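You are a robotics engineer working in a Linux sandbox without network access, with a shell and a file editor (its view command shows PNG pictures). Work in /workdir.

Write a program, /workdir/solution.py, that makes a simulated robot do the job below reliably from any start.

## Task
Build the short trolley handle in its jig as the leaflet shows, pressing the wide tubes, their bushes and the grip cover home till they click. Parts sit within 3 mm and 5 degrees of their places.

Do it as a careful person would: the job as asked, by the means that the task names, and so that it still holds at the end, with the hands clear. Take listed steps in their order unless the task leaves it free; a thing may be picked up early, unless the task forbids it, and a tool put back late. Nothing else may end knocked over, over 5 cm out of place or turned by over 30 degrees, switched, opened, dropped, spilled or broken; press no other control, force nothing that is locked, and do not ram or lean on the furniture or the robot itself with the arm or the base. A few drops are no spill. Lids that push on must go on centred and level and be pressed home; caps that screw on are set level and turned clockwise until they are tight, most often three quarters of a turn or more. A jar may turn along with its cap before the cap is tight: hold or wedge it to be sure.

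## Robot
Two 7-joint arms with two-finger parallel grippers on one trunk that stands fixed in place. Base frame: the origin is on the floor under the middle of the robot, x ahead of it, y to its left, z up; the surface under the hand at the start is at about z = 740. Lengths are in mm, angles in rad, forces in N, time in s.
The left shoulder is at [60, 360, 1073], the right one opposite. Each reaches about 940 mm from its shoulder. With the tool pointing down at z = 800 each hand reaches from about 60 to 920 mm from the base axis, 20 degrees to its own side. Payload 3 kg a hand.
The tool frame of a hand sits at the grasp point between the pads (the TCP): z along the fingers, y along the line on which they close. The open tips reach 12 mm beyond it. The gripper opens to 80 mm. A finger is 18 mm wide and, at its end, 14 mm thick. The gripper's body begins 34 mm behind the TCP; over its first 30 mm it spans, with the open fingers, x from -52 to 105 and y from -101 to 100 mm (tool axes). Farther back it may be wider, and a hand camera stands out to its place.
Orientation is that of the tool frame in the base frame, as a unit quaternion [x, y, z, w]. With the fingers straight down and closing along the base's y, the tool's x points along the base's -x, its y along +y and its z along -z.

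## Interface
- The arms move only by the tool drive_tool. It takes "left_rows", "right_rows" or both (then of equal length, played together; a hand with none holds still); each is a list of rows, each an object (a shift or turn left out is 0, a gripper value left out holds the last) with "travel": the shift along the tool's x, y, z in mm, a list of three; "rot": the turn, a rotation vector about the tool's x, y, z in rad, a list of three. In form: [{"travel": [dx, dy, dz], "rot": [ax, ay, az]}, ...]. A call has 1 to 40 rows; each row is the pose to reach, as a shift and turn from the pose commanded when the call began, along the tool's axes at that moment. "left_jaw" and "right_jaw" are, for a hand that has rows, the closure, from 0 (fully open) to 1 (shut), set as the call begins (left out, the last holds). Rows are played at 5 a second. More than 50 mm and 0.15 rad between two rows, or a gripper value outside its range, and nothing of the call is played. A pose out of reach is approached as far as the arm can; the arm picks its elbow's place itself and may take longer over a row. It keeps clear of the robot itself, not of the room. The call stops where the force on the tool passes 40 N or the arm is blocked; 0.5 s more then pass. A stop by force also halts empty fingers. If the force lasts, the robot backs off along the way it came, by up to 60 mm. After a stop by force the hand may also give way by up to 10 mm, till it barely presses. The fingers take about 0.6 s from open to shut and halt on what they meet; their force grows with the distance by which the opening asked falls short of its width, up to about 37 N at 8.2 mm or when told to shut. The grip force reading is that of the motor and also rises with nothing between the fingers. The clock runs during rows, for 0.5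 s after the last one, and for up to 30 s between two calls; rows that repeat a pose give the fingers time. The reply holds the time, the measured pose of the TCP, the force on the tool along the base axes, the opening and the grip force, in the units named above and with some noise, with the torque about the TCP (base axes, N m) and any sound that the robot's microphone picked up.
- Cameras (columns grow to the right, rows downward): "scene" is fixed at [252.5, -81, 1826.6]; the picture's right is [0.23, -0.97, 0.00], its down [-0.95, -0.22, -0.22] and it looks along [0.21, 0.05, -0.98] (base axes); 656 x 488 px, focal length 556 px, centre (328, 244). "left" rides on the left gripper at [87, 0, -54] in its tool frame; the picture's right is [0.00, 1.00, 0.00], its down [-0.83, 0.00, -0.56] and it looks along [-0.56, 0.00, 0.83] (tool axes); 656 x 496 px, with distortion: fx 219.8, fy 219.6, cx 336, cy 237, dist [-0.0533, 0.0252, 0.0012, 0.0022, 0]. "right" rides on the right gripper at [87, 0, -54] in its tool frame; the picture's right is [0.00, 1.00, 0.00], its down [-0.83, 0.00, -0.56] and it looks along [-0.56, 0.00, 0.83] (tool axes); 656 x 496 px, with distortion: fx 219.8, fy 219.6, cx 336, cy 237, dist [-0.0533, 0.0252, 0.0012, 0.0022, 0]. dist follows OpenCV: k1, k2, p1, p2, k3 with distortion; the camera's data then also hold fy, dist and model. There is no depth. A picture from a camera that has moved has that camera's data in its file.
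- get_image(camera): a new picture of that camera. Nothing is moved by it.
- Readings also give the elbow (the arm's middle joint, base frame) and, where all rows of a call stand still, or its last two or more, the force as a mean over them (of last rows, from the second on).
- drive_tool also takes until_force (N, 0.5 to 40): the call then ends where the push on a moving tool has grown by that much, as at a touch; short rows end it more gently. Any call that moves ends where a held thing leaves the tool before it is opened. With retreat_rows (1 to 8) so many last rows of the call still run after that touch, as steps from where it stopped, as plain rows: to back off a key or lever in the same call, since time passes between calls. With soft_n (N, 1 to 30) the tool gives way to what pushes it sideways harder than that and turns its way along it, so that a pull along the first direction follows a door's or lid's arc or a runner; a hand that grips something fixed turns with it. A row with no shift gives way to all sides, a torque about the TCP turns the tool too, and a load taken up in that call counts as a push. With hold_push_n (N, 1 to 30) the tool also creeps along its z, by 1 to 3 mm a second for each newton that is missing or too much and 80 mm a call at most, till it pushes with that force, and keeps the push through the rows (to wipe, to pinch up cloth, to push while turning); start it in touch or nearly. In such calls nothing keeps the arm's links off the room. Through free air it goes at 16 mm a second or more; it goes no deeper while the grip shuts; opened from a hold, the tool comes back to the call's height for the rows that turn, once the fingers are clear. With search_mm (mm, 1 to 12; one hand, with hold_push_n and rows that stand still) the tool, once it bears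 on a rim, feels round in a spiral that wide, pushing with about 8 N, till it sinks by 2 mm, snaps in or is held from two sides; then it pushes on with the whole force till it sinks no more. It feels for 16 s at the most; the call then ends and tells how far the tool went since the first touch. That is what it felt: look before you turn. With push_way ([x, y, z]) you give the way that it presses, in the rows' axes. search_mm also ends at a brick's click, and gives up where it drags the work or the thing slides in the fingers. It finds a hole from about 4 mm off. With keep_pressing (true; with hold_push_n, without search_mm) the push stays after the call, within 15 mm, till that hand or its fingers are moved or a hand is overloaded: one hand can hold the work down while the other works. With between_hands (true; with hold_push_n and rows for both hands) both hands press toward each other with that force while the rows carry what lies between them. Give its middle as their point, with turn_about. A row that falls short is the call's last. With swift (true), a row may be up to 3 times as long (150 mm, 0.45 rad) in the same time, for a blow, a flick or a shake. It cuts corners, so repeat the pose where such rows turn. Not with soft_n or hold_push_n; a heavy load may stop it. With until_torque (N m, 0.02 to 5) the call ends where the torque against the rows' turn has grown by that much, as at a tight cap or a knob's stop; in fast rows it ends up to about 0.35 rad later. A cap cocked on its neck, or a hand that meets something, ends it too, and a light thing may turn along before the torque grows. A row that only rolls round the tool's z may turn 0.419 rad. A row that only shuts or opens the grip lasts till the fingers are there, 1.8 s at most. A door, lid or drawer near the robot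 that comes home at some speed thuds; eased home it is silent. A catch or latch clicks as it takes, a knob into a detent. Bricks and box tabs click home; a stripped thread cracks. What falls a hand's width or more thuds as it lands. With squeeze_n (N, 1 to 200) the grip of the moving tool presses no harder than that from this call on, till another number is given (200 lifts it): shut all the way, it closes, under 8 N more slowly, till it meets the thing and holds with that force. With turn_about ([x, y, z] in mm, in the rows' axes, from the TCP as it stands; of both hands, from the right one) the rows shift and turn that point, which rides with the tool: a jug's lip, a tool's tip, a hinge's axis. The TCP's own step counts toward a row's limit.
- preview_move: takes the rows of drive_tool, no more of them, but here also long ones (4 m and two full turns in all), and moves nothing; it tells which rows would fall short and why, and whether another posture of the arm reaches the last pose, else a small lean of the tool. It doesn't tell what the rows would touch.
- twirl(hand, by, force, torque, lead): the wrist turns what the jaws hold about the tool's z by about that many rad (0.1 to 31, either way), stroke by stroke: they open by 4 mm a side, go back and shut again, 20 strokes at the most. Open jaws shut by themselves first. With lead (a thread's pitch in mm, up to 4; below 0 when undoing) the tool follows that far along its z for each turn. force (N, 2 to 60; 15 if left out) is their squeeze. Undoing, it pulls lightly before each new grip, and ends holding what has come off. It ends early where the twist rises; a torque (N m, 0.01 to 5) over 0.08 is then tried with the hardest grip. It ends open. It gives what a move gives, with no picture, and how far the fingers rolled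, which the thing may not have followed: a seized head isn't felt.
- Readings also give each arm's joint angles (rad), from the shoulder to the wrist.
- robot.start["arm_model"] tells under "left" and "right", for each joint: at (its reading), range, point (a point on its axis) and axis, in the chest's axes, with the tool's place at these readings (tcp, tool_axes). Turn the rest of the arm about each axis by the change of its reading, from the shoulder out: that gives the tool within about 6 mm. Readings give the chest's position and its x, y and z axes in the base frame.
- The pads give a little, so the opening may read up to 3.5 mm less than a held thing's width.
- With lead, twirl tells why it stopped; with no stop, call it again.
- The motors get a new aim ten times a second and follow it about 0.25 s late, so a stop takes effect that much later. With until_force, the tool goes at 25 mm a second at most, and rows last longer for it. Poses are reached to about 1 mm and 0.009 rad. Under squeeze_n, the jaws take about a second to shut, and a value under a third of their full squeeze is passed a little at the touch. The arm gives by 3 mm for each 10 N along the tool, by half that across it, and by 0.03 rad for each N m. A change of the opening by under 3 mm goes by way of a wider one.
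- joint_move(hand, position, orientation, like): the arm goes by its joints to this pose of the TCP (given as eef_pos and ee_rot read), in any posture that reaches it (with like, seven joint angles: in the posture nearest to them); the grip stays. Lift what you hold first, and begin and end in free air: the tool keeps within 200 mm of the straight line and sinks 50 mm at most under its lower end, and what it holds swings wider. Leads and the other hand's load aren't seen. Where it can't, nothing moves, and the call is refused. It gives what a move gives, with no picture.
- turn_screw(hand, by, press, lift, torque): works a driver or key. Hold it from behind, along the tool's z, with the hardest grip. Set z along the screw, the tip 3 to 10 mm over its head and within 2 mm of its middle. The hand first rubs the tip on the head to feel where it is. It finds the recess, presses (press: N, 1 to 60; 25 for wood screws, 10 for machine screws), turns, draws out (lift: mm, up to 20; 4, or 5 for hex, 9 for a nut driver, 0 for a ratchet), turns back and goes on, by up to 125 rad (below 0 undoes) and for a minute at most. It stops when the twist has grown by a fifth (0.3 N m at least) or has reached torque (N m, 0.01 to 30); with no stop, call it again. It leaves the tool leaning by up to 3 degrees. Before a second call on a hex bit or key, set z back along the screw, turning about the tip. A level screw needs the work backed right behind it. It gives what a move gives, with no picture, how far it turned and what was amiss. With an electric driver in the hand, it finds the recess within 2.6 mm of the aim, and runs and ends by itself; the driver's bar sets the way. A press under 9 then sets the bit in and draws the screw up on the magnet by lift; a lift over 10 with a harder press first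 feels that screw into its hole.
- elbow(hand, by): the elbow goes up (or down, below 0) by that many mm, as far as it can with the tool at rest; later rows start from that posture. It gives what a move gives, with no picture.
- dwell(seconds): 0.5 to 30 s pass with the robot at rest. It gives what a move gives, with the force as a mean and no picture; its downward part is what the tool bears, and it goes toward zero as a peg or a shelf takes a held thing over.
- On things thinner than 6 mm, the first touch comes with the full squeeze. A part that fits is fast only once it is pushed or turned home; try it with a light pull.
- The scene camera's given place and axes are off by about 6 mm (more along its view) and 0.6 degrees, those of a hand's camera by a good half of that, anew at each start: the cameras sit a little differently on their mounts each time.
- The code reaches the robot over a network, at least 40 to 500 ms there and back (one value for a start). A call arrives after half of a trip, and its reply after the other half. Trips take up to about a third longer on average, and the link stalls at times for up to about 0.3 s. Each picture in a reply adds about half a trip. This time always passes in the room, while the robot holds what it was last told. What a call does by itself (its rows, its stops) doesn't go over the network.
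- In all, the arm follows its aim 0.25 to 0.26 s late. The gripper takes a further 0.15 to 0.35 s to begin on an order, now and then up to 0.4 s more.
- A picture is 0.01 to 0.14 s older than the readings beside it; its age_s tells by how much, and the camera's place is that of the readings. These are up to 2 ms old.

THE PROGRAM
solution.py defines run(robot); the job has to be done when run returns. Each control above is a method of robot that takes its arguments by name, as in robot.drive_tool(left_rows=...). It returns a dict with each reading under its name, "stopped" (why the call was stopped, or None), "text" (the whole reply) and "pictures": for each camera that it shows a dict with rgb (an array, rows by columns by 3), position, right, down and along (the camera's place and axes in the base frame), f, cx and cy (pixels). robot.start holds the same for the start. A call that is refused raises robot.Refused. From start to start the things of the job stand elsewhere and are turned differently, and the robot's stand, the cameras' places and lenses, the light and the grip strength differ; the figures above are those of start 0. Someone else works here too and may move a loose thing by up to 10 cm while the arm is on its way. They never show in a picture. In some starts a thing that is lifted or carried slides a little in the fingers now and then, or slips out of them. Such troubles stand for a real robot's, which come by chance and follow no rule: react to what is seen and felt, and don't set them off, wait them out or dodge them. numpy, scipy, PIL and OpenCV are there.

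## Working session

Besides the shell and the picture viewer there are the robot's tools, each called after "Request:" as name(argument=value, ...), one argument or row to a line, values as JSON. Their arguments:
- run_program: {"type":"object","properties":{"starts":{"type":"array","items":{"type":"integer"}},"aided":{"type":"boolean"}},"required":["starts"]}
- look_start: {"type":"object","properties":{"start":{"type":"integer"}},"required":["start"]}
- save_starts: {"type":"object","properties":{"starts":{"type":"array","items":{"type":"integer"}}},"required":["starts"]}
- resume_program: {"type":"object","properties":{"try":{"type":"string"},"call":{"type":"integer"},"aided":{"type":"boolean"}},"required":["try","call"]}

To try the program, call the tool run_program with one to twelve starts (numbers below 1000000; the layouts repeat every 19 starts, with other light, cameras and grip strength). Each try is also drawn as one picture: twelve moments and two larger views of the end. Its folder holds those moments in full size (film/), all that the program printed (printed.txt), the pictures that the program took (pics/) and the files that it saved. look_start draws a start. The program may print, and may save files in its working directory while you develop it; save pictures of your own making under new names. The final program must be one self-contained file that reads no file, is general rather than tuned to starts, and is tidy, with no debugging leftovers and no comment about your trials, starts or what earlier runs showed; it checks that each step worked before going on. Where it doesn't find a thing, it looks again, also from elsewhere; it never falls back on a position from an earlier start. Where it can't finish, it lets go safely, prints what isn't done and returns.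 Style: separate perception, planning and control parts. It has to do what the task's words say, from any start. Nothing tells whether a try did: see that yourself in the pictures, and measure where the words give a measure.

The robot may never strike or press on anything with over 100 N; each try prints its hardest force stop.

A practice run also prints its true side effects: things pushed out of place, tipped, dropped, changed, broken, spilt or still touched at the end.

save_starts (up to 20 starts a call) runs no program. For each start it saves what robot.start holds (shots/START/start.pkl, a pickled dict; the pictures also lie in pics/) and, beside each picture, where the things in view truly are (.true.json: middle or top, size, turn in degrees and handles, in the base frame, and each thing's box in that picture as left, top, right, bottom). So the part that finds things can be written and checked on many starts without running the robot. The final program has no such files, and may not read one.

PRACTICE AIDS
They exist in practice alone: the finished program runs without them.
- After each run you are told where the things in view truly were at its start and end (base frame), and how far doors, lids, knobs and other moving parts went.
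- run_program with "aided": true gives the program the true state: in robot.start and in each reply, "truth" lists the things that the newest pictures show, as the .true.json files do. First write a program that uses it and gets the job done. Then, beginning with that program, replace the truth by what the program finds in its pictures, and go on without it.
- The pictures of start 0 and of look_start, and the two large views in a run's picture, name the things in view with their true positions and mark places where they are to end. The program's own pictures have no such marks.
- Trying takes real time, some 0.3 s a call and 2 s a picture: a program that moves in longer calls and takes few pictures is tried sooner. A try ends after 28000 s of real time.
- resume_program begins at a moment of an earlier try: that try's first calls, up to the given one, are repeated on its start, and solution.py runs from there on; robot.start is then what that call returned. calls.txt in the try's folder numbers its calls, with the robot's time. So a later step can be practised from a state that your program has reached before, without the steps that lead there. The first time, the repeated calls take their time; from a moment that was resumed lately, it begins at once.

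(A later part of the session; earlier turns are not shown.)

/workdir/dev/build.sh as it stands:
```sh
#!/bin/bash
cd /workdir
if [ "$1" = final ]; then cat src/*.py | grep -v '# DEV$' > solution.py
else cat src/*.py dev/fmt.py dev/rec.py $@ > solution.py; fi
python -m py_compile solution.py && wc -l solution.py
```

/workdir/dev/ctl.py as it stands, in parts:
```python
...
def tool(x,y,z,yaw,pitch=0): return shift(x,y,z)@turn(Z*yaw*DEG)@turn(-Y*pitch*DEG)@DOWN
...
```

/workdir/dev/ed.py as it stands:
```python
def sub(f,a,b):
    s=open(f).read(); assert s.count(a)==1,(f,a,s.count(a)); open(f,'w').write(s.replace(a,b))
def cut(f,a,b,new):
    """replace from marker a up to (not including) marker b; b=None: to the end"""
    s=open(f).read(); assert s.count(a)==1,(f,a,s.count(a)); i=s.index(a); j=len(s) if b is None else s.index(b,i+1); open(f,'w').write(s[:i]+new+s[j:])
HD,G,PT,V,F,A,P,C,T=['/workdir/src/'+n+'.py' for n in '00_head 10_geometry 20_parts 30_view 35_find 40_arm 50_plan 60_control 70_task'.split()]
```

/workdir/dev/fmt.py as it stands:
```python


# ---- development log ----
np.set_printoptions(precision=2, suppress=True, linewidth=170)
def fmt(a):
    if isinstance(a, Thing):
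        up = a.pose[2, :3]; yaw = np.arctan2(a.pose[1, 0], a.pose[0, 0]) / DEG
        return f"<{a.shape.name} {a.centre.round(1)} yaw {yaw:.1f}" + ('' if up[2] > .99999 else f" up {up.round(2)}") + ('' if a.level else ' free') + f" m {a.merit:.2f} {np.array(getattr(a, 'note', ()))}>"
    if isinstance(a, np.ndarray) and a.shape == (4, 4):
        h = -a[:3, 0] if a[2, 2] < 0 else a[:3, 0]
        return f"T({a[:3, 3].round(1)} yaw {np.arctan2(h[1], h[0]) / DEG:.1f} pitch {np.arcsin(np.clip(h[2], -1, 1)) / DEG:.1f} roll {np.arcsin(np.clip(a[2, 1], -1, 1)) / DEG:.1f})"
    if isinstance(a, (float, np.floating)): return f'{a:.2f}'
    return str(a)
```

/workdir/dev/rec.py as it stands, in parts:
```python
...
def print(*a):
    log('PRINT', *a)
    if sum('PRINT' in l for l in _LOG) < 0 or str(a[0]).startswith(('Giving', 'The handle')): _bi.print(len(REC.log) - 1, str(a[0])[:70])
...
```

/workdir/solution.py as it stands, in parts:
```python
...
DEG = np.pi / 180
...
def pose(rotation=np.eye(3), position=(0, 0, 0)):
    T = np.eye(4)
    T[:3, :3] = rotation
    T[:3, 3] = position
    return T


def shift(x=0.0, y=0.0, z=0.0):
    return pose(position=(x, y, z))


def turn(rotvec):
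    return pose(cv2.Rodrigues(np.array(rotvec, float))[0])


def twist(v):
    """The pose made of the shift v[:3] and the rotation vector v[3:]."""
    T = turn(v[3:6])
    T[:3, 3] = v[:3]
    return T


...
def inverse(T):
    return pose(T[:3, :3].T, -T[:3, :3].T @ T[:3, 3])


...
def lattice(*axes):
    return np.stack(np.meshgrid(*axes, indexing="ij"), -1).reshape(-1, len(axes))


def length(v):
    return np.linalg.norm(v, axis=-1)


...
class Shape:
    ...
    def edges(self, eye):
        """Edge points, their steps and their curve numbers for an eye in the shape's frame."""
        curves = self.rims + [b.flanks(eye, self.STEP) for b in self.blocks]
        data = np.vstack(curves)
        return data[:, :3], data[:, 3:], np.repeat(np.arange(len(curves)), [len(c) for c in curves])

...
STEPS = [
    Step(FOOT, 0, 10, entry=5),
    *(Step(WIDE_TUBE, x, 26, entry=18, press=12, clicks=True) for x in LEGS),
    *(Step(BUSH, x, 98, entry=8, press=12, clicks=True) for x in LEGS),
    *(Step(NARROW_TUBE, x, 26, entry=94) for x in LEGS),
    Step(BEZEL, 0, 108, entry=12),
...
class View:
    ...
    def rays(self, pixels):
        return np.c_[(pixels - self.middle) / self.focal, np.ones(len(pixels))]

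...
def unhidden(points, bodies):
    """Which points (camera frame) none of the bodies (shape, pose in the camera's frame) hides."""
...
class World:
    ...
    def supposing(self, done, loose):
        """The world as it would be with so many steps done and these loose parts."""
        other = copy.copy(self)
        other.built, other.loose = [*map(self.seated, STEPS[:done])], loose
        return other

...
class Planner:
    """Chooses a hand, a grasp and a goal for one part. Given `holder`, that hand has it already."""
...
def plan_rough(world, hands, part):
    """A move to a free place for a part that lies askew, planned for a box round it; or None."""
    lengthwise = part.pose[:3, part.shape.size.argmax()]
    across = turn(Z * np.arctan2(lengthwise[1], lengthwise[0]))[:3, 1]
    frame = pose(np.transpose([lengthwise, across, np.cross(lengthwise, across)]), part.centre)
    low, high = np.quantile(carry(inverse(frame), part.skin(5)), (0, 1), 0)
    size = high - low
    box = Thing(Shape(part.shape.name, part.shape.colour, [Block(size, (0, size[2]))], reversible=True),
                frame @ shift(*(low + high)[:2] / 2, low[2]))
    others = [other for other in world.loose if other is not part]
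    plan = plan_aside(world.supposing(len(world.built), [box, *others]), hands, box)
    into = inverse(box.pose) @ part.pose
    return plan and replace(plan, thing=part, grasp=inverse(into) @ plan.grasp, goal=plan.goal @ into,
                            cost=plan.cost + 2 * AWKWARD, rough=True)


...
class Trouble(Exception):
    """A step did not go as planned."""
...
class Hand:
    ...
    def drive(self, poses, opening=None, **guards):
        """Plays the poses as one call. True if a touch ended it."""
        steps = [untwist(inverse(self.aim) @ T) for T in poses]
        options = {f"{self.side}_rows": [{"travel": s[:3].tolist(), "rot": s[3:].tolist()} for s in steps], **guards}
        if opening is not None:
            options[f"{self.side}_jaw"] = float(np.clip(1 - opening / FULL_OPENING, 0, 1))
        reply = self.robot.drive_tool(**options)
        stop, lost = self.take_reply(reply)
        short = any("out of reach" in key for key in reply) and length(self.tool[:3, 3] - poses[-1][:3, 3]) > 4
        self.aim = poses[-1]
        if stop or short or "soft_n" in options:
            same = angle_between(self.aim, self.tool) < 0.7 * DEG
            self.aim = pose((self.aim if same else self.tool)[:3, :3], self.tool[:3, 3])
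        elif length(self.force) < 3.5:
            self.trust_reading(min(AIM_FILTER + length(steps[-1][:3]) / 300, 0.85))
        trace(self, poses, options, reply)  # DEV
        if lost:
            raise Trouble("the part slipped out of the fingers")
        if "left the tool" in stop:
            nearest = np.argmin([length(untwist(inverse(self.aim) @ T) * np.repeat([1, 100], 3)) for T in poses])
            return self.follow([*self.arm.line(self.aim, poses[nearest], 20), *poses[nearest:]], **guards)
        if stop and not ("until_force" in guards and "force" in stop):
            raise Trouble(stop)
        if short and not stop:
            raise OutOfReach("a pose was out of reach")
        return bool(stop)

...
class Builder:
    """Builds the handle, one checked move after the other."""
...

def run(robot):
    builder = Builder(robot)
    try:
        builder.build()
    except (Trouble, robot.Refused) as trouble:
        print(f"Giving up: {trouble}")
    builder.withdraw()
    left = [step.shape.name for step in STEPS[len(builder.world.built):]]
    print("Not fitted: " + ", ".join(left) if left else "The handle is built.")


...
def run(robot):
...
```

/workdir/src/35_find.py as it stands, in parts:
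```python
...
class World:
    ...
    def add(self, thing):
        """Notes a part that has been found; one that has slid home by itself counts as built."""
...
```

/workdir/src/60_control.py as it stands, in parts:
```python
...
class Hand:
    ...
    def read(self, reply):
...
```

```bash
cd /workdir; cat src/10_geometry.py src/30_view.py
```

```text
# ======================================================================
# Geometry: poses are 4 x 4 matrices, lengths mm, angles rad
# ======================================================================

X, Y, Z = np.eye(3)
DEG = np.pi / 180
BOTH = (1, -1)


def pose(rotation=np.eye(3), position=(0, 0, 0)):
    T = np.eye(4)
    T[:3, :3] = rotation
    T[:3, 3] = position
    return T


def shift(x=0.0, y=0.0, z=0.0):
    return pose(position=(x, y, z))


def turn(rotvec):
    return pose(cv2.Rodrigues(np.array(rotvec, float))[0])


def twist(v):
    """The pose made of the shift v[:3] and the rotation vector v[3:]."""
    T = turn(v[3:6])
    T[:3, 3] = v[:3]
    return T


def untwist(T):
    return np.r_[T[:3, 3], Rotation.from_matrix(T[:3, :3]).as_rotvec()]


def inverse(T):
    return pose(T[:3, :3].T, -T[:3, :3].T @ T[:3, 3])


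def about(point, T):
    """The move T, made about a point instead of the origin."""
    return shift(*point) @ T @ shift(*-np.asarray(point))


def carry(T, points):
    """The points as one pose, or each of a stack of poses, places them."""
    moved = np.asarray(points, float) @ T[..., :3, :3].swapaxes(-1, -2)
    return moved + (T[:3, 3] if T.ndim == 2 else T[:, None, :3, 3])


def lattice(*axes):
    return np.stack(np.meshgrid(*axes, indexing="ij"), -1).reshape(-1, len(axes))


def length(v):
    return np.linalg.norm(v, axis=-1)


def angle_between(A, B):
    return np.arccos(np.clip((np.sum(A[:3, :3] * B[:3, :3]) - 1) / 2, -1, 1))


def wrap(angle):
    return (angle + np.pi) % (2 * np.pi) - np.pi


def at_height(T, z):
    return shift(z=z - T[2, 3]) @ T


def stack(rotations, positions):
    """Many poses from as many rotations and positions."""
    poses = np.tile(np.eye(4), (len(positions), 1, 1))
    poses[:, :3, :3], poses[:, :3, 3] = rotations, positions
    return poses


class Block:
    """An upright prism with rounded corners, less the prisms in `holes`."""

    SIDES = np.array([X, Y, (X + Y) / 2 ** 0.5, (X - Y) / 2 ** 0.5, Z])

    def __init__(self, size, span, radius=0.0, at=(0, 0), holes=(), colour=None, rims=(0, 1)):
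        self.half = np.array([size[0], size[1], span[1] - span[0]]) / 2
        self.centre = np.array([at[0], at[1], (span[0] + span[1]) / 2])
        self.span, self.radius, self.holes, self.colour, self.rims = span, radius, holes, colour, rims
        corner = (self.half[0] + self.half[1] - 2 * radius) / 2 ** 0.5 + radius
        self.extent = np.array([self.half[0], self.half[1], corner, corner, self.half[2]])
        self.corners = self.centre + self.half * list(itertools.product(BOTH, repeat=3))

    def holds(self, points, grow=0.0):
        return np.all(np.abs((points - self.centre) @ self.SIDES.T) <= self.extent + grow, -1)

    def skin(self, step):
        points = lattice(*(np.linspace(-h, h, int(2 * h / step) + 2) for h in self.half))
        points = points[np.any(np.abs(points) == self.half, 1)]
        core = np.clip(points[:, :2], self.radius - self.half[:2], self.half[:2] - self.radius)
        out = points[:, :2] - core
        points[:, :2] = core + out * np.minimum(1, self.radius / (length(out) + 1e-9))[:, None]
        return points + self.centre

    def crossing(self, eye, rays, grow):
        """Where the rays from the eye enter and leave the prism, in ray lengths."""
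        offset = self.SIDES @ (self.centre - eye)
        slope = 1 / (self.SIDES @ rays.T + 1e-12)
        middle, reach = offset[:, None] * slope, (self.extent + grow)[:, None] * np.abs(slope)
        return (middle - reach).max(0), (middle + reach).min(0)

    def outline(self, z, step):
        """Points round the prism at height z, and the step from each to the next."""
        core, points = self.half[:2] - self.radius, []
        corners = core * np.array([[1, 1], [-1, 1], [-1, -1], [1, -1], [1, 1]])
        for k in range(4):
            out = np.array([-np.sin(k * np.pi / 2), np.cos(k * np.pi / 2)])
            n = int(self.radius * np.pi / 2 / step + 0.53)
            for a in (k + (np.arange(n) + 0.5) / max(n, 1)) * np.pi / 2:
                way = np.array([np.cos(a), np.sin(a)]) * self.radius
                points.append([*(corners[k] + way), z, -way[1] * np.pi / 2 / n, way[0] * np.pi / 2 / n, 0])
            side = corners[k + 1] - corners[k]
            n = min(int(length(side) / step + 0.53), 60)
            for t in (np.arange(n) + 0.5) / max(n, 1):
                points.append([*(corners[k] + t * side + out * self.radius), z, *(side / n), 0])
        return np.reshape(points, (-1, 6)) + [*self.centre[:2], 0, 0, 0, 0]

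    def flanks(self, eye, step):
        """Points on the two upright lines that bound the prism as the eye sees it."""
        way = eye[:2] - self.centre[:2]
        if np.all(np.abs(way) < self.half[:2] + 1):
            return np.zeros((0, 6))
        corners = (self.half[:2] - self.radius) * np.array([[1, 1], [-1, 1], [-1, -1], [1, -1]])
        rays = corners - way
        ahead = np.arctan2(-way[1], -way[0])
        bearings = wrap(np.arctan2(rays[:, 1], rays[:, 0]) - ahead)
        n = max(int(2 * self.half[2] / step + 0.53), 1)
        points = []
        for sign in (1, -1):
            grazing = bearings + sign * np.arcsin(np.minimum(self.radius / length(rays), 1))
            k = np.argmax(sign * grazing)
            a = ahead + grazing[k]
            spot = self.centre[:2] + corners[k] + sign * self.radius * np.array([-np.sin(a), np.cos(a)])
            rise = 2 * self.half[2] / n
            points += [[*spot, self.span[0] + (i + 0.5) * rise, 0, 0, rise] for i in range(n)]
        return np.array(points)


class Shape:
    """A rigid thing made of blocks. Its frame lies in the middle of its underside."""

    STEP = 1.5

    def __init__(self, name, colour, blocks, reversible=False):
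        self.name, self.colour, self.blocks = name, colour, blocks
        self.colours = sorted({b.colour or colour for b in blocks})
        self.corners = np.vstack([block.corners for block in blocks])
        self.low, self.high = self.corners.min(0), self.corners.max(0)
        self.size, self.centre = self.high - self.low, (self.high + self.low) / 2
        self.radius = length(self.size) / 2
        self.round = len(blocks) == 1 and blocks[0].radius == blocks[0].half[0]
        self.symmetries = [about(self.centre, turn(axis * np.pi)) for axis in (0 * Z, Z, X, Y)[:2 + 2 * reversible]]
        self.rims = [b.outline(b.span[k], self.STEP)
                     for solid in blocks for b in (solid, *solid.holes) for k in b.rims]

    def turn_between(self, A, B):
        """The angle by which two poses of the shape differ, as far as that can be seen."""
        if self.round:
            return np.arccos(min(abs(A[:3, 2] @ B[:3, 2]), 1))
        return min(angle_between(A @ S, B) for S in self.symmetries)

    @lru_cache
    def skin(self, step):
        """Points on the outside of the blocks, about `step` apart."""
        return np.vstack([block.skin(step) for block in self.blocks])

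    def holds(self, points, grow=0.0):
        """The number of the block in whose matter each point lies, or -1."""
        which = np.full(len(points), -1)
        for k, block in enumerate(self.blocks):
            hollow = np.any([hole.holds(points, -grow) for hole in block.holes], 0)
            which[block.holds(points, grow) & ~hollow] = k
        return which

    def scatter(self, grow):
        return np.random.default_rng(0).uniform(self.low - grow, self.high + grow, (6000, 3))

    @cached_property
    def matter(self):
        """Points spread through the matter, by colour."""
        points = self.scatter(0)
        points = points[self.holds(points) >= 0][:120]
        colours = np.array([self.blocks[k].colour or self.colour for k in self.holds(points)])
        return {str(colour): points[colours == colour] for colour in set(colours)}

    @cached_property
    def halo(self):
        """Points in the air round the shape."""
        points = self.scatter(9)
        near, far = (np.any([b.holds(points, grow) for b in self.blocks], 0) for grow in (4, 9))
        return points[far & ~near][:80]

    @cached_property
    def balance(self):
        points = self.scatter(0)
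        return np.mean([carry(S, points[self.holds(points) >= 0].mean(0)) for S in self.symmetries], 0)

    @cached_property
    def rests(self):
        """The different poses in which it stays on a level surface, with its centre over the origin."""
        rests = []
        for *down, offset in sorted(ConvexHull(self.corners).equations.tolist(), key=lambda face: face[2]):
            twins = [S[:3, :3] @ down for S in self.symmetries]
            if any(max(twins @ -T[2, :3]) > 0.999 or self.round and abs(down[2] + T[2, 2]) < 0.01 for T in rests):
                continue
            T = pose(Rotation.align_vectors([-Z], [down])[0].as_matrix())
            T = shift(*-carry(T, self.centre)[:2], -offset) @ T
            placed, balance = carry(T, self.corners), carry(T, self.balance)
            sides = ConvexHull(placed[placed[:, 2] < 0.3, :2]).equations
            if -np.max(sides @ [*balance[:2], 1]) > balance[2] * np.tan(LEAST_TIPPING_ANGLE):
                rests.append(T)
        return rests

    def edges(self, eye):
        """Edge points, their steps and their curve numbers for an eye in the shape's frame."""
        curves = self.rims + [b.flanks(eye, self.STEP) for b in self.blocks]
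        data = np.vstack(curves)
        return data[:, :3], data[:, 3:], np.repeat(np.arange(len(curves)), [len(c) for c in curves])

    def cast(self, eye, rays, grow=0.0):
        """How far each ray goes till it hits the shape (inf: it misses), and which block it hits."""
        depth, which = np.full(len(rays), np.inf), np.zeros(len(rays), int)
        for k, block in enumerate(self.blocks):
            enter, leave = block.crossing(eye, rays, grow * (1 + block.radius / 4))
            near = np.flatnonzero((enter < leave) & (leave > 0))
            enter, leave = enter[near], leave[near]
            gaps = [hole.crossing(eye, rays[near], abs(grow) + 0.01) for hole in block.holes]
            for start, end in gaps + gaps[-2::-1]:
                enter = np.where((start <= enter) & (enter < end), end, enter)
            hit = (enter < leave) & (enter < depth[near])
            depth[near[hit]], which[near[hit]] = enter[hit], k
        return depth, which


# ======================================================================
# Perception: pictures, and how well a shape fits them
# ======================================================================

# Ranges of lightness, redness and blueness, as logarithms of the ratio to the table's.
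COLOURS = {
    "table": [(-0.70, 0.22), (-0.035, 0.032), (-0.028, 0.028)],
    "green": [(-1.20, -0.15), (-0.30, -0.04), (-0.13, -0.01)],
    "metal": [(-1.30, 0.40), (-0.10, 0.17), (0.00, 0.10)],
    "black": [(-3.00, -0.60), (-0.09, 0.28), (-0.04, 0.19)],
    "gloss": [(-3.00, 0.20), (0.07, 0.28), (0.05, 0.20)],
    "grey": [(-0.75, 0.14), (0.08, 0.19), (0.05, 0.12)],
    "white": [(-0.55, 0.70), (0.10, 0.23), (-0.012, 0.058)],
    "beige": [(-0.60, 0.60), (0.12, 0.26), (-0.14, -0.018)],
    "steel": [(-0.42, 0.60), (0.04, 0.22), (-0.09, 0.11)],
    "coil": [(-1.10, 0.35), (0.04, 0.19), (0.008, 0.095)],
    "brass": [(-0.90, 0.50), (0.12, 0.55), (-1.00, -0.13)],
    "red": [(-1.30, 0.10), (0.52, 1.60), (-0.09, 0.09)]}
TABLE_IN_ANY_LIGHT = [(-1.30, 0.30), (-0.035, 0.07), (-0.028, 0.045)]
COLOUR_BLUR = np.array([0.15, 0.025, 0.02], np.float32)


def camera_pose(picture):
    axes = np.transpose([picture["right"], picture["down"], picture["along"]])
    return pose(Rotation.from_matrix(axes).as_matrix(), picture["position"])


def tones(rgb):
    """Lightness, redness and blueness of each pixel against the table, the commonest greenish colour."""
    red, green, blue = cv2.split(np.log(cv2.GaussianBlur(rgb.astype(np.float32), (0, 0), 0.6) + 12))
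    tone = np.dstack([(red + green + blue) / 3, red - green, blue - green])
    some = tone[::4, ::4].reshape(-1, 3)
    some = some[(some[:, 1] + some[:, 2] < -0.12) & (some[:, 0] > 4.3)]
    if len(some):
        votes = cKDTree(some * [0.15, 1, 1]).query_ball_point(some[::40] * [0.15, 1, 1], 0.015, return_length=True)
        mode = some[::40][votes.argmax()]
        tone -= np.median(some[length((some - mode) * [0.15, 1, 1]) < 0.035], 0)
    tone[..., 1] -= 0.07 * np.clip(tone[..., 0], -0.5, 0.3)
    return cv2.split(tone)


def colour_shares(rgb):
    """For each colour, a picture of how well the pixels have it, from 0 to 255."""
    def share(ranges, shadow=0):
        depths = [np.minimum(t + more - low, high - t) / blur
                  for t, more, (low, high), blur in zip(tone, (shadow, 0, 0), ranges, COLOUR_BLUR)]
        return np.clip(np.min(depths, 0) + 0.5, 0, 1)

    lightness, _, _ = tone = tones(rgb)
    around = cv2.medianBlur(np.clip(64 * (lightness + 3), 0, 255).astype(np.uint8), 21) / np.float32(64) - 3
    texture = cv2.GaussianBlur(np.abs(cv2.GaussianBlur(lightness, (0, 0), 0.5) - around), (0, 0), 1.2)
    bare = share(TABLE_IN_ANY_LIGHT) * (texture < 0.04)
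    total, weight = (cv2.blur(cv2.blur(image, (49, 49)), (49, 49)) for image in (bare * lightness, bare))
    shadow = np.maximum(-total / (weight + 0.05), 0)
    shares = {colour: share(ranges, shadow * (colour != "table")) for colour, ranges in COLOURS.items()}
    shares["gloss"] = np.maximum(shares["gloss"], shares["black"])
    shares["coil"] *= np.clip((texture - 0.04) / 0.03, 0, 1)
    return {colour: (255 * image).astype(np.uint8) for colour, image in shares.items()}


class View:
    """A picture of a hand's camera, freed of the lens's distortion, and the hand's state at that time."""

    def __init__(self, picture, hand):
        self.hand, self.tool, self.opening = hand, hand.tool, hand.opening
        self.focal = np.array([picture["f"], picture.get("fy", picture["f"])])
        self.middle = np.array([picture["cx"], picture["cy"]]) + PIXEL_ORIGIN
        self.lens = np.vstack([np.c_[np.diag(self.focal), self.middle], Z])
        self.size = picture["rgb"].shape[1], LAST_FREE_ROW
        maps = cv2.initUndistortRectifyMap(self.lens, np.array(picture.get("dist", np.zeros(5)), float),
                                           None, self.lens, self.size, cv2.CV_32FC1)
        self.rgb = cv2.remap(np.asarray(picture["rgb"], np.uint8), *maps, cv2.INTER_CUBIC,
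                             borderMode=cv2.BORDER_REPLICATE)
        whole = cv2.remap(np.ones(picture["rgb"].shape[:2], np.uint8), *maps, cv2.INTER_NEAREST)
        self.field = ndimage.binary_erosion(whole, iterations=5)
        self.shares = colour_shares(self.rgb)

    @property
    def camera(self):
        return self.tool @ self.hand.mount

    def evidence(self, *colours):
        """For each pixel: 1 if it has one of the colours, -1 if it shows the table, else 0."""
        table = self.shares["table"] / np.float32(255)
        return np.max([self.shares[c] for c in colours], 0) / np.float32(255) * (1 - table) - table

    def pixels(self, points):
        """Pixels of points given in the camera's frame; far outside for those behind it."""
        return np.clip(points[:, :2] / np.maximum(points[:, 2:], 1e-3), -30, 30) * self.focal + self.middle

    def rays(self, pixels):
        return np.c_[(pixels - self.middle) / self.focal, np.ones(len(pixels))]

    def inside(self, pixels):
        return self.field[tuple(np.clip(pixels, 0, np.array(self.size) - 1).astype(int).T[::-1])]

    def screens(self, things):
        """The fingers and the things, as (shape, pose in the camera's frame)."""
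        into = inverse(self.camera)
        return [(fingers(round(self.opening)), into @ self.tool), *((t.shape, into @ t.pose) for t in things)]

    def cover(self, bodies, colours=COLOURS):
        """The pixels in and next to the outlines of the bodies' blocks of these colours."""
        mask = np.zeros(self.size[::-1], np.uint8)
        for shape, T in bodies:
            for block in shape.blocks:
                points = carry(T, block.corners)
                if points[:, 2].min() < 20:
                    points = carry(T, block.skin(20))
                    points = points[points[:, 2] > 10]
                if len(points) and (block.colour or shape.colour) in colours:
                    cv2.fillConvexPoly(mask, cv2.convexHull(np.rint(self.pixels(points)).astype(np.int32)), 1)
        return cv2.dilate(mask, np.ones((5, 5), np.uint8)) > 0


def sample(image, pixels):
    grid = pixels.astype(np.float32).reshape(-1, pixels.shape[-2], 2) if pixels.size else np.zeros((1, 1, 2), "f")
    values = cv2.remap(image, grid, None, cv2.INTER_LINEAR, borderMode=cv2.BORDER_REPLICATE)
    return np.resize(values, pixels.shape[:-1] + image.shape[2:]).astype(np.float32)


def unhidden(points, bodies):
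    """Which points (camera frame) none of the bodies (shape, pose in the camera's frame) hides."""
    free = np.ones(len(points), bool)
    for shape, T in bodies:
        centre = carry(T, shape.centre)
        along = np.clip(points @ centre / np.sum(points ** 2, 1), 0, 1)
        near = np.flatnonzero(free & (length(points * along[:, None] - centre) < shape.radius + 1))
        if len(near):
            depth, _ = shape.cast(inverse(T)[:3, 3], points[near] @ T[:3, :3], -0.2)
            free[near] = depth > 1
    return free


class Edges:
    """The edges of a shape that a view shows, and where its picture has them."""

    def __init__(self, view, shape, T, screens):
        self.view, self.shape = view, shape
        eye = inverse(T)[:3, 3]
        points, steps, curves = shape.edges(eye)
        keep = np.flatnonzero(view.inside(view.pixels(carry(T, points))))
        keep = keep[unhidden(carry(T, points[keep]), [(shape, T), *screens])]
        self.points, curves = points[keep], curves[keep]
        self.pixels = pixels = view.pixels(carry(T, self.points))
        along = view.pixels(carry(T, self.points + steps[keep])) - pixels
        spacing = length(along) + 1e-9
        self.along = along / spacing[:, None]
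        self.across = self.along[:, ::-1] * [1, -1]
        self.share = np.minimum(spacing / 3, 1)
        before, beyond = (np.isfinite(shape.cast(eye, view.rays(pixels + side * self.across) @ T[:3, :3])[0])
                          for side in (-0.8, 0.8))
        self.outward = before * 1.0 - beyond
        self.room = np.full(len(keep), 20.0)
        if len(keep):
            a, b = cKDTree(pixels).query_pairs(5, output_type="ndarray").T
            twins = (curves[a] != curves[b]) & (np.abs(np.sum(self.along[a] * self.along[b], 1)) > 0.9)
            a, b = a[twins], b[twins]
            gap = np.abs(np.sum((pixels[a] - pixels[b]) * self.across[a], 1))
            np.minimum.at(self.room, np.r_[a, b], np.r_[gap, gap])

    @cached_property
    def evidence(self):
        return self.view.evidence(*self.shape.colours)

    def seek(self, T, reach):
        """Looks across each edge, `reach` pixels to either side, for the step in colour.

        From afar, and for a coil, only the outline counts, where the shape's own colour ends.
        """
        outline = reach > FINE_REACH or self.shape.colour == "coil"
        pixels = self.view.pixels(carry(T, self.points))
        offsets = np.arange(-np.ceil(reach) - 1.5, np.ceil(reach) + 1.6, 0.5)
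        line = pixels[:, None] + offsets[:, None] * self.across[:, None]
        image = self.evidence if outline else self.view.rgb
        profile = sum(sample(image, line + s * self.along[:, None]) for s in (-1.2, 0, 1.2)) / 3
        profile = ndimage.gaussian_filter1d(profile, 2.0 if outline else 1.3, axis=1, order=1, mode="nearest")
        slope = np.maximum(-50 * profile * self.outward[:, None], 0) if outline else 2 * length(profile) / 3 ** 0.5
        slope, offsets = slope[:, 2:-2], offsets[2:-2]
        peak = (slope[:, 1:-1] >= slope[:, :-2]) & (slope[:, 1:-1] > slope[:, 2:])
        merit = peak * np.sqrt(slope[:, 1:-1]) * np.exp(-(offsets[1:-1] / reach) ** 2)
        k, rows = merit.argmax(1) + 1, np.arange(len(pixels))
        before, top, after = slope[rows, k - 1], slope[rows, k], slope[rows, k + 1]
        offset = offsets[k] + np.clip(0.25 * (after - before) / (2 * top - before - after + 1e-9), -0.3, 0.3)
        self.found = pixels + offset[:, None] * self.across
        self.strength = np.clip((top - 1.5) / 8, 0, 1) * (merit.max(1) > 0)
        self.weight = self.share * self.strength * (0.5 if outline else np.clip((self.room / 4) ** 2, 0.1, 1))

    def misses(self, T):
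        return np.sum((self.view.pixels(carry(T, self.points)) - self.found) * self.across, 1)

    def hits(self, T, reach):
        """For each point, from 0 to 1: how nearly a plain edge runs through it."""
        self.seek(T, reach)
        return np.minimum(3 * self.strength, 1) * np.exp(-(2 * self.misses(T) / reach) ** 2)


def fit_edges(sights, spread, reaches=(9, 5, 2.5, 1.5)):
    """Fits parameters so that the shapes' edges lie on those of the pictures.

    A sight is (view, shape, place, screens), where place(x) is the shape's pose in the camera's
    frame. `spread` tells how far each parameter may be from 0.
    """
    scale = np.diag(np.array(spread, float))[:, np.flatnonzero(spread)]
    x, unit = np.zeros(scale.shape[1]), np.eye(scale.shape[1])
    for reach in reaches:
        seen = [(Edges(view, shape, place(scale @ x), screens), place) for view, shape, place, screens in sights]
        seen = [(edges, place) for edges, place in seen if len(edges.points)]
        for _ in range(2 if seen else 0):
            for edges, place in seen:
                edges.seek(place(scale @ x), reach)
            miss, *nudged = (np.concatenate([edges.misses(place(scale @ (x + d))) for edges, place in seen])
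                             for d in (0, *unit * 1e-4))
            slopes = (np.array(nudged) - miss).T / 1e-4
            weight, step = np.concatenate([edges.weight for edges, _ in seen]), np.zeros(len(x))
            for _ in range(4):
                w = weight / (1 + ((miss + slopes @ step) / (0.4 * reach)) ** 2) ** 2
                step = -np.linalg.solve(slopes.T @ (slopes * w[:, None]) + unit, slopes.T @ (w * miss) + x)
            x = x + step
    return scale @ x


@dataclass(eq=False)
class Thing:
    """A shape at a pose in the base frame."""

    shape: Shape
    pose: np.ndarray
    level: bool = True      # it rests on the table in one of its shape's rests
    merit: float = 0.0      # how well the pictures showed it there, up to 1

    @property
    def centre(self):
        return carry(self.pose, self.shape.centre)

    @property
    def uprightness(self):
        return max((self.pose @ S)[2, 2] for S in self.shape.symmetries)

    @property
    def upright(self):
        return self.uprightness > 0.99

    def skin(self, step):
        return carry(self.pose, self.shape.skin(step))

    def overlaps(self, other):
        points = carry(inverse(other.pose) @ self.pose, np.vstack(list(self.shape.matter.values())))
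        return np.mean(other.shape.holds(points) >= 0) > 0.15 or length(self.centre - other.centre) < min(
            *self.shape.size, *other.shape.size) * 0.8


def matter_seen(thing, view, screens):
    """The evidence for the thing's colour at those points of it that the view shows."""
    found = []
    for colour, points in thing.shape.matter.items():
        points = carry(inverse(view.camera) @ thing.pose, points)
        points = points[view.inside(view.pixels(points))]
        points = points[unhidden(points, screens)]
        found += list(sample(view.evidence(colour), view.pixels(points))) if len(points) else []
    return np.array(found)


def likeness(thing, views, others):
    """How well the views show the thing: its colour within its outline and not beyond, and its edges."""
    colour, spill, lines = np.zeros((3, 2))
    for view in views:
        T, screens = inverse(view.camera) @ thing.pose, view.screens(others)
        found = matter_seen(thing, view, screens)
        colour += found.sum(), len(found)
        edges = Edges(view, thing.shape, T, screens)
        if len(edges.points):
            lines += edges.share @ edges.hits(T, 2), edges.share.sum()
            beyond = edges.pixels + 3 * edges.across * edges.outward[:, None]
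            share = edges.share * np.abs(edges.outward) * unhidden(2000 * view.rays(beyond), [(thing.shape, T), *screens])
            spill += share @ np.maximum(sample(view.evidence(thing.shape.colour), beyond), 0), share.sum()
    colour, spill, lines = (total / (count + 5) for total, count in (colour, spill, lines))
    DEBUG['like'] = np.array([colour, spill, lines])  # DEV
    mirrors_table = thing.shape.colour == "steel" and abs(thing.pose[2, 2]) > 0.9
    return (max(colour - spill, lines - 0.35 if mirrors_table else -2) + lines) / 2


def definition(thing, view, nudge):
    """How well the view shows those edges of the thing that the nudge would shift."""
    T, nudged = (inverse(view.camera) @ place for place in (thing.pose, nudge @ thing.pose))
    edges = Edges(view, thing.shape, T, view.screens([]))
    if not len(edges.points):
        return 0.0
    hits = (edges.hits(T, 2) + edges.hits(T, FINE_REACH + 2)) / 2
    shares = edges.share * np.minimum((edges.misses(nudged) - edges.misses(T)) ** 2, 1)
    return shares @ hits / (shares.sum() + 1)


def refit(thing, views, others, spread=None, frame=np.eye(4), **options):
    """The thing as the views place it. `spread` is its freedom along and about the axes of `frame`."""
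    if spread is None:
        spread = [6, 6, 0, 0, 0, 0.2] if thing.level else [6, 6, 6, 0.2, 0.2, 0.2]
    pivot = pose(frame[:3, :3], thing.centre)
    rest = inverse(pivot) @ thing.pose
    x = fit_edges([(view, thing.shape, lambda x, into=inverse(view.camera) @ pivot: into @ twist(x) @ rest,
                    view.screens(others)) for view in views], spread, **options)
    fitted = Thing(thing.shape, pivot @ twist(x) @ rest, thing.level)
    fitted.merit = likeness(fitted, views, others)
    fitted.note = DEBUG['like']  # DEV
    return fitted


def best_views(thing, views, others, count):
    """The views that show most of the thing, and largest."""
    worth = [len(matter_seen(thing, view, view.screens(others))) / length(view.camera[:3, 3] - thing.centre) ** 2
             for view in views]
    return [views[k] for k in np.argsort(worth)[::-1][:count] if worth[k] > 0]
```

```bash
cd /workdir; cat src/*.py | grep -v '# DEV$' > /tmp/final.py; awk 'length>120 {print FILENAME": "FNR": "length": "$0}' src/*.py | grep -v '# DEV$'; python -m pyflakes /tmp/final.py 2>&1 | head; python - <<'E'
import ast,re
s=open('/tmp/final.py').read()
t=ast.parse(s)
names=set()
for n in ast.walk(t):
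    if isinstance(n,(ast.FunctionDef,ast.ClassDef)): names.add(n.name)
    if isinstance(n,ast.Assign):
        for tg in n.targets:
            for m in ast.walk(tg):
                if isinstance(m,ast.Name) and m.id.isupper(): names.add(m.id)
                if isinstance(m,ast.Attribute): names.add(m.attr)
    if isinstance(n,(ast.Import,ast.ImportFrom)):
        for a in n.names: names.add(a.asname or a.name)
for nm in sorted(names):
    if len(re.findall(r'\b'+nm+r'\b',s))<2: print('unused',nm)
E
cat dev/ed.py
```

```text
src/30_view.py: 277: 122:             share = edges.share * np.abs(edges.outward) * unhidden(2000 * view.rays(beyond), [(thing.shape, T), *screens])
src/35_find.py: 413: 121:         sights = [(view, part.shape, lambda x, into=inverse(view.camera) @ self.frame, seat=seat: into @ twist(x) @ seat,
src/50_plan.py: 404: 121:     tools = np.array([shift(x, 0, MEETING_HEIGHT) @ turn([tilt, 0, yaw]) @ turn(Y * roll) @ facing for x, yaw, tilt, roll
src/50_plan.py: 405: 121:                       in lattice((ahead - 60, ahead + 30), (-0.4, 0, 0.4), (-0.4, 0, 0.4), np.arange(0, 360, 30) * DEG)])
src/50_plan.py: 415: 123:     there = Planner(world.supposing(len(world.built), [seated, *(t for t in world.loose if t is not part)]), hands, seated)
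src/50_plan.py: 420: 124:             plans.append(replace(give, goal=tool @ inverse(give.grasp), cost=cost + more, relay=replace(take, grasp=grasp)))
src/50_plan.py: 449: 122:     rests = sorted(part.shape.rests, key=lambda T: -max((T @ S)[2, :3] @ part.pose[2, :3] for S in part.shape.symmetries))
src/70_task.py: 45: 123:         return min(self.hands, key=lambda hand: length(hand.arm.shoulder - place) + 0.2 * length(hand.tool[:3, 3] - place))
python3.13: No module named pyflakes
unused run
def sub(f,a,b):
    s=open(f).read(); assert s.count(a)==1,(f,a,s.count(a)); open(f,'w').write(s.replace(a,b))
def cut(f,a,b,new):
    """replace from marker a up to (not including) marker b; b=None: to the end"""
    s=open(f).read(); assert s.count(a)==1,(f,a,s.count(a)); i=s.index(a); j=len(s) if b is None else s.index(b,i+1); open(f,'w').write(s[:i]+new+s[j:])
HD,G,PT,V,F,A,P,C,T=['/workdir/src/'+n+'.py' for n in '00_head 10_geometry 20_parts 30_view 35_find 40_arm 50_plan 60_control 70_task'.split()]
```

```bash
cd /workdir; python - <<'E'
exec(open('dev/ed.py').read())
open(HD,'w').write('''"""Builds the trolley handle in its jig, in the leaflet's order.

Perception (View, Finder, World) fits block models of the kit to the pictures of the hands' cameras,
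which it first calibrates on the jig. Planning (Arm, Terrain, Planner) chooses viewpoints, ways, a hand
and a grasp; a part that can't go straight to its seat is first set down anew, handed over or pushed clear.
Control (Hand, Builder) feels each part into its seat, presses it home, listens for the click and looks
at the result. A part that has been moved, has slid or has fallen is looked for and taken again.
"""

import copy
import itertools
from contextlib import suppress
from dataclasses import dataclass, replace
from functools import cached_property, lru_cache

import cv2
import numpy as np
from scipy import ndimage
from scipy.spatial import ConvexHull, cKDTree
from scipy.spatial.transform import Rotation

# Perception
PIXEL_ORIGIN = -0.5                         # pixels are counted from the picture's corner
LAST_FREE_ROW = 400                         # below it a hand's camera sees its own gripper
FINE_REACH = 3                              # within so many pixels inner edges are matched too
LEAST_TIPPING_ANGLE = 0.14                  # of a pose in which a part stays
WORK_AREA = (750.0, 100.0), (420.0, 720.0)  # the middle and half the size of the patch that is searched
DOUBTFUL, LIKELY, SURE = 0.3, 0.52, 0.7     # grades of a fit's merit

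# Planning
SHOULDER = (60.0, 360.0)
WRIST_RADIUS = 58.0
JOINT_MARGIN = 0.08
ROW_TURN = 0.12
HEADROOM = 18.0                             # over anything that a hand passes
TIP_GAP = 1.0                               # between the fingertips and the table
SLACKS = 16.0, 9.0                          # by how much the fingers open wider than a part
MOST_LEAN = np.radians(52)
MEETING_HEIGHT = 1170.0                     # of a handover
STAND_OFF = 110.0                           # from how far one hand comes straight at the other
AWKWARD = 4.0                               # the cost above which other plans are weighed too

# Control
FULL_OPENING = 80.0
AIM_FILTER = 0.3                            # the least share of a pose's error that the next move takes out
LONGEST_SLIDE = 24                          # of a part in the fingers
ATTEMPTS = 16                               # moves for one step
DEBUG = {}  # DEV
def log(*a): pass  # DEV
def trace(*a): pass  # DEV
def snapshot(*a): pass  # DEV
''')
sub(V,'''            share = edges.share * np.abs(edges.outward) * unhidden(2000 * view.rays(beyond), [(thing.shape, T), *screens])
''','''            clear = unhidden(2000 * view.rays(beyond), [(thing.shape, T), *screens])
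            share = edges.share * np.abs(edges.outward) * clear
''')
sub(F,'''        sights = [(view, part.shape, lambda x, into=inverse(view.camera) @ self.frame, seat=seat: into @ twist(x) @ seat,
''','''        sights = [(view, part.shape, lambda x, into=inverse(view.camera) @ self.frame, at=seat: into @ twist(x) @ at,
''')
sub(P,'''    tools = np.array([shift(x, 0, MEETING_HEIGHT) @ turn([tilt, 0, yaw]) @ turn(Y * roll) @ facing for x, yaw, tilt, roll
                      in lattice((ahead - 60, ahead + 30), (-0.4, 0, 0.4), (-0.4, 0, 0.4), np.arange(0, 360, 30) * DEG)])
''','''    options = lattice((ahead - 60, ahead + 30), (-0.4, 0, 0.4), (-0.4, 0, 0.4), np.arange(0, 360, 30) * DEG)
    tools = np.array([shift(x, 0, MEETING_HEIGHT) @ turn([tilt, 0, yaw]) @ turn(Y * roll) @ facing
                      for x, yaw, tilt, roll in options])
''')
sub(P,'''    there = Planner(world.supposing(len(world.built), [seated, *(t for t in world.loose if t is not part)]), hands, seated)
''','''    others = [other for other in world.loose if other is not part]
    there = Planner(world.supposing(len(world.built), [seated, *others]), hands, seated)
''')
sub(P,'''            plans.append(replace(give, goal=tool @ inverse(give.grasp), cost=cost + more, relay=replace(take, grasp=grasp)))
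''','''            relay = replace(take, grasp=grasp)
            plans.append(replace(give, goal=tool @ inverse(give.grasp), cost=cost + more, relay=relay))
''')
sub(P,'''    rests = sorted(part.shape.rests, key=lambda T: -max((T @ S)[2, :3] @ part.pose[2, :3] for S in part.shape.symmetries))
''','''    up = part.pose[2, :3]
    rests = sorted(part.shape.rests, key=lambda T: -max((T @ S)[2, :3] @ up for S in part.shape.symmetries))
''')
sub(T,'''        return min(self.hands, key=lambda hand: length(hand.arm.shoulder - place) + 0.2 * length(hand.tool[:3, 3] - place))
''','''        return min(self.hands,
                   key=lambda hand: length(hand.arm.shoulder - place) + 0.2 * length(hand.tool[:3, 3] - place))
''')
sub(C,'''        reply = self.robot.drive_tool(**options)
''','''        try:
            reply = self.robot.drive_tool(**options)
        except self.robot.Refused as refusal:
            raise Trouble(str(refusal)) from None
''')
cut(T,'def run(robot):',None,'''def run(robot):
    builder = Builder(robot)
    for stage in (builder.build, builder.withdraw):
        try:
            stage()
        except Exception as error:
            print(f"Giving up: {error}")
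    left = [step.shape.name for step in STEPS[len(builder.world.built):]]
    print("Not fitted: " + ", ".join(left) if left else "The handle is built.")
''')
sub(T,'''            print(f"Giving up: {error}")
''','''            print(f"Giving up: {error}")
            log(__import__('traceback').format_exc())  # DEV
''')
E
bash dev/build.sh final; grep -n -i -E "DEV|log\(|trace\(|snapshot|DEBUG|truth|open\(" solution.py; awk 'length>120' solution.py; rm -rf keep/src_029; cp -r src keep/src_029; df -h /workdir | tail -1
```

```text
2301 solution.py
432:    red, green, blue = cv2.split(np.log(cv2.GaussianBlur(rgb.astype(np.float32), (0, 0), 0.6) + 12))
/dev/vda        252G   11G   71G  13% /
```

Request:
run_program(
  starts=[200,201,202,203,204],
  aided=false,
)

```text
start 200: the program ran to its end; ended at 996 s after 482 calls; force stops 0; side effects: none; picture: runs/029_start200/film.png
truly, at the start (base frame, mm): foot bracket middle [637.0, 455.0, 757.0], turned -19.0 degrees; top bezel middle [504.0, 90.0, 746.0], turned 92.0 degrees; grip shell middle [674.0, 283.0, 762.0], turned 102.0 degrees; button bar middle [443.0, 109.0, 750.0], turned 78.0 degrees; narrow tube middle [661.0, -233.0, 808.0], turned -91.0 degrees; push rod middle [660.0, -293.0, 800.0], turned -91.0 degrees; return spring middle [815.0, -275.0, 751.0], turned -73.0 degrees; narrow tube middle [721.0, -234.0, 808.0], turned -91.0 degrees; push rod middle [720.0, -294.0, 800.0], turned -91.0 degrees; return spring middle [525.0, -454.0, 751.0], turned 22.0 degrees; grip cover middle [768.0, 286.0, 749.0], turned -94.0 degrees; wide tube middle [677.0, -23.0, 780.0], turned -93.0 degrees; guide bush middle [748.0, 142.0, 751.0], turned -88.0 degrees; wide tube middle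 [704.0, 79.0, 780.0], turned -52.0 degrees; guide bush middle [752.0, -66.0, 751.0], turned 119.0 degrees; spring stand middle [545.0, -302.0, 748.0], turned -90.0 degrees
truly, at the end (base frame, mm): foot bracket middle [585.0, 50.0, 767.0], turned -90.0 degrees; top bezel middle [586.0, 51.0, 854.0], turned 90.0 degrees; grip shell middle [586.0, 51.0, 896.0], turned 90.0 degrees; button bar middle [586.0, 51.0, 922.0], turned 90.0 degrees; grip cover middle [586.0, 51.0, 914.0], turned -90.0 degrees; wide tube middle [585.0, 120.0, 806.0], turned 90.0 degrees; guide bush middle [585.0, 120.0, 849.0], turned -90.0 degrees; wide tube middle [585.0, -20.0, 806.0], turned -90.0 degrees; guide bush middle [585.0, -20.0, 849.0], turned 90.0 degrees
grip cover: the part is not where it was
The handle is built.

start 201: the program ran to its end; ended at 1027 s after 496 calls; force stops 0; side effects: none; picture: runs/029_start201/film.png
truly, at the start (base frame, mm): foot bracket middle [495.0, 427.0, 757.0], turned -91.0 degrees; top bezel middle [580.0, 436.0, 746.0], turned -83.0 degrees; grip shell middle [692.0, 502.0, 762.0], turned -77.0 degrees; button bar middle [517.0, 112.0, 750.0], turned 71.0 degrees; narrow tube middle [705.0, -84.0, 808.0], turned -97.0 degrees; push rod middle [698.0, -144.0, 800.0], turned -97.0 degrees; return spring middle [604.0, -232.0, 751.0], turned -43.0 degrees; narrow tube middle [765.0, -92.0, 808.0], turned -97.0 degrees; push rod middle [757.0, -151.0, 800.0], turned -97.0 degrees; return spring middle [704.0, 116.0, 751.0], turned 24.0 degrees; grip cover middle [760.0, 295.0, 749.0], turned -126.0 degrees; wide tube middle [838.0, -107.0, 780.0], turned -177.0 degrees; guide bush middle [726.0, -277.0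, 751.0], turned 57.0 degrees; wide tube middle [885.0, -40.0, 780.0], turned -164.0 degrees; guide bush middle [754.0, 157.0, 751.0], turned 126.0 degrees; spring stand middle [595.0, -152.0, 748.0], turned -90.0 degrees
truly, at the end (base frame, mm): foot bracket middle [635.0, 200.0, 767.0], turned -90.0 degrees; top bezel middle [636.0, 200.0, 854.0], turned -90.0 degrees; grip shell middle [635.0, 199.0, 896.0], turned -89.0 degrees; button bar middle [635.0, 199.0, 922.0], turned 91.0 degrees; narrow tube middle [635.0, 269.0, 826.0], turned -90.0 degrees; narrow tube middle [636.0, 130.0, 826.0], turned -90.0 degrees; grip cover middle [635.0, 199.0, 914.0], turned -90.0 degrees; wide tube middle [635.0, 270.0, 806.0], turned -90.0 degrees; guide bush middle [635.0, 270.0, 849.0], turned -90.0 degrees; wide tube middle [635.0, 130.0, 806.0], turned -90.0 degrees; guide bush middle [635.0, 130.0, 849.0], turned 90.0 degrees
The handle is built.

start 202: the program ran to its end; ended at 953 s after 498 calls; force stops 0; side effects: none; picture: runs/029_start202/film.png
truly, at the start (base frame, mm): foot bracket middle [515.0, 210.0, 757.0], turned 86.0 degrees; top bezel middle [618.0, 403.0, 746.0], turned -106.0 degrees; grip shell middle [792.0, 64.0, 762.0], turned -92.0 degrees; button bar middle [488.0, -179.0, 750.0], turned 93.0 degrees; narrow tube middle [664.0, -187.0, 808.0], turned -89.0 degrees; push rod middle [665.0, -247.0, 800.0], turned -89.0 degrees; return spring middle [828.0, -194.0, 751.0], turned 2.0 degrees; narrow tube middle [724.0, -186.0, 808.0], turned -89.0 degrees; push rod middle [725.0, -246.0, 800.0], turned -89.0 degrees; return spring middle [595.0, -105.0, 751.0], turned 152.0 degrees; grip cover middle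 [769.0, 279.0, 749.0], turned 66.0 degrees; wide tube middle [520.0, 73.0, 780.0], turned -125.0 degrees; guide bush middle [510.0, -32.0, 751.0], turned -131.0 degrees; wide tube middle [526.0, -316.0, 780.0], turned 1.0 degrees; guide bush middle [561.0, -165.0, 751.0], turned 140.0 degrees; spring stand middle [595.0, -302.0, 748.0], turned -90.0 degrees
truly, at the end (base frame, mm): foot bracket middle [636.0, 49.0, 767.0], turned 90.0 degrees; top bezel middle [636.0, 49.0, 854.0], turned -90.0 degrees; grip shell middle [636.0, 49.0, 896.0], turned -90.0 degrees; button bar middle [636.0, 48.0, 922.0], turned 90.0 degrees; narrow tube middle [636.0, -21.0, 826.0], turned -90.0 degrees; narrow tube middle [636.0, 119.0, 826.0], turned -90.0 degrees; grip cover middle [636.0, 49.0, 914.0], turned 90.0 degrees; wide tube middle [635.0, -21.0, 806.0], turned -90.0 degrees; guide bush middle [635.0, -21.0, 849.0], turned -90.0 degrees; wide tube middle [636.0, 119.0, 806.0], turned 90.0 degrees; guide bush middle [636.0, 119.0, 849.0], turned 90.0 degrees
wide tube: the part has slid in the fingers
guide bush: the part is not where it was
The handle is built.

start 203: the program ran to its end; ended at 875 s after 473 calls; force stops 0; side effects: none; picture: runs/029_start203/film.png
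truly, at the start (base frame, mm): foot bracket middle [456.0, 358.0, 757.0], turned 107.0 degrees; top bezel middle [561.0, 450.0, 746.0], turned -92.0 degrees; grip shell middle [707.0, 265.0, 762.0], turned 72.0 degrees; button bar middle [431.0, -121.0, 750.0], turned -89.0 degrees; narrow tube middle [640.0, -122.0, 808.0], turned -101.0 degrees; push rod middle [629.0, -181.0, 800.0], turned -101.0 degrees; return spring middle [494.0, -172.0, 751.0], turned 160.0 degrees; narrow tube middle [699.0, -133.0, 808.0], turned -101.0 degrees; push rod middle [688.0, -192.0, 800.0], turned -101.0 degrees; return spring middle [489.0, -234.0, 751.0], turned 142.0 degrees; grip cover middle [688.0, 477.0, 749.0], turned -54.0 degrees; wide tube middle [435.0, -253.0, 780.0], turned -67.0 degrees; guide bush middle [686.0, -281.0, 751.0], turned -8.0 degrees; wide tube middle [475.0, 6.0, 780.0], turned 36.0 degrees; guide bush middle [476.0, 108.0, 751.0], turned 158.0 degrees; spring stand middle [545.0, -202.0, 748.0], turned -90.0 degrees
truly, at the end (base frame, mm): foot bracket middle [586.0, 150.0, 767.0], turned 90.0 degrees; top bezel middle [586.0, 150.0, 854.0], turned -90.0 degrees; grip shell middle [586.0, 150.0, 896.0], turned 90.0 degrees; button bar middle [586.0, 149.0, 922.0], turned -90.0 degrees; narrow tube middle [586.0, 220.0, 826.0], turned -90.0 degrees; narrow tube middle [586.0, 80.0, 826.0], turned -90.0 degrees; grip cover middle [586.0, 150.0, 914.0], turned -90.0 degrees; wide tube middle [586.0, 220.0, 806.0], turned -90.0 degrees; guide bush middle [586.0, 80.0, 849.0], turned -90.0 degrees; wide tube middle [586.0, 80.0, 806.0], turned 90.0 degrees; guide bush middle [586.0, 220.0, 849.0], turned 90.0 degrees
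foot bracket: the part slipped out of the fingers
grip shell: the part is not where it was
The handle is built.

start 204: the program ran to its end; ended at 885 s after 433 calls; force stops 0; side effects: none; picture: runs/029_start204/film.png
truly, at the start (base frame, mm): foot bracket middle [409.0, 374.0, 757.0], turned -98.0 degrees; top bezel middle [508.0, 340.0, 746.0], turned -90.0 degrees; grip shell middle [636.0, 345.0, 762.0], turned -91.0 degrees; button bar middle [495.0, -191.0, 750.0], turned -8.0 degrees; narrow tube middle [624.0, -194.0, 808.0], turned -90.0 degrees; push rod middle [624.0, -254.0, 800.0], turned -90.0 degrees; return spring middle [431.0, -466.0, 751.0], turned -81.0 degrees; narrow tube middle [684.0, -193.0, 808.0], turned -90.0 degrees; push rod middle [684.0, -253.0, 800.0], turned -90.0 degrees; return spring middle [510.0, -440.0, 751.0], turned 0.0 degrees; grip cover middle [709.0, 193.0, 749.0], turned -97.0 degrees; wide tube middle [644.0, -340.0, 755.0], turned 166.0 degrees; guide bush middle [570.0, -341.0, 751.0], turned -156.0 degrees; wide tube middle [658.0, 15.0, 780.0], turned 30.0 degrees; guide bush middle [675.0, -355.0, 751.0], turned 171.0 degrees; spring stand middle [495.0, -302.0, 748.0], turned -90.0 degrees
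truly, at the end (base frame, mm): foot bracket middle [535.0, 50.0, 767.0], turned -90.0 degrees; top bezel middle [535.0, 50.0, 854.0], turned -90.0 degrees; grip shell middle [536.0, 51.0, 896.0], turned -90.0 degrees; button bar middle [536.0, 50.0, 922.0], turned -90.0 degrees; narrow tube middle [535.0, 120.0, 826.0], turned -90.0 degrees; narrow tube middle [535.0, -20.0, 826.0], turned -90.0 degrees; grip cover middle [536.0, 51.0, 914.0], turned -90.0 degrees; wide tube middle [535.0, 120.0, 806.0], turned -89.0 degrees; guide bush middle [535.0, 120.0, 849.0], turned -90.0 degrees; wide tube middle [535.0, -20.0, 806.0], turned 90.0 degrees; guide bush middle [535.0, -20.0, 849.0], turned 90.0 degrees
grip cover: the part is not where it was
The handle is built.
```

```bash
cd /workdir; ls runs/029_start200; ls runs/029_start200/pics | tail -8; cat runs/029_start200/pics/$(ls runs/029_start200/pics | grep json | tail -1); grep -n "def pic_views" -A22 dev/lib.py
```

```text
calls.txt
film
film.png
pics
printed.txt
solution.py
514_left.json
514_left.png
520_left.json
520_left.png
527_left.json
527_left.png
530_left.json
530_left.png
{"position": [513.1, 97.6, 1064.0], "right": [1.0, -0.0002, 0.0025], "down": [-0.0016, -0.8245, 0.5659], "along": [0.002, -0.5659, -0.8245], "f": 219.8, "cx": 336.0, "cy": 237.0, "fy": 219.6, "dist": [-0.0533, 0.0252, 0.0012, 0.0022, 0], "model": "radial", "age_s": 0.035}115:def pic_views(d,n=20):
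116-    """hands and the first n views of a try that left only its pics folder"""
117-    rb=Dummy(); rb.start=pickle.load(open('/workdir/shots/%s/start.pkl'%d.split('start')[1],'rb'))
118-    H={s:Hand(rb,s) for s in('left','right')}; H['left'].other,H['right'].other=H['right'],H['left']; views=[]
119-    for f in [f for f in sorted(glob.glob(d+'/pics/*.png')) if '/000_' not in f][:n]:
120-        p=dict(json.load(open(f[:-3]+'json')),rgb=np.array(Image.open(f).convert('RGB'))); h=H[f.split('_')[-1][:-4]]
121-        h.tool=camera_pose(p)@inverse(h.given_mount); views.append(View(p,h)); views[-1].call=int(f.split('/')[-1][:3])
122-    return H,views
```

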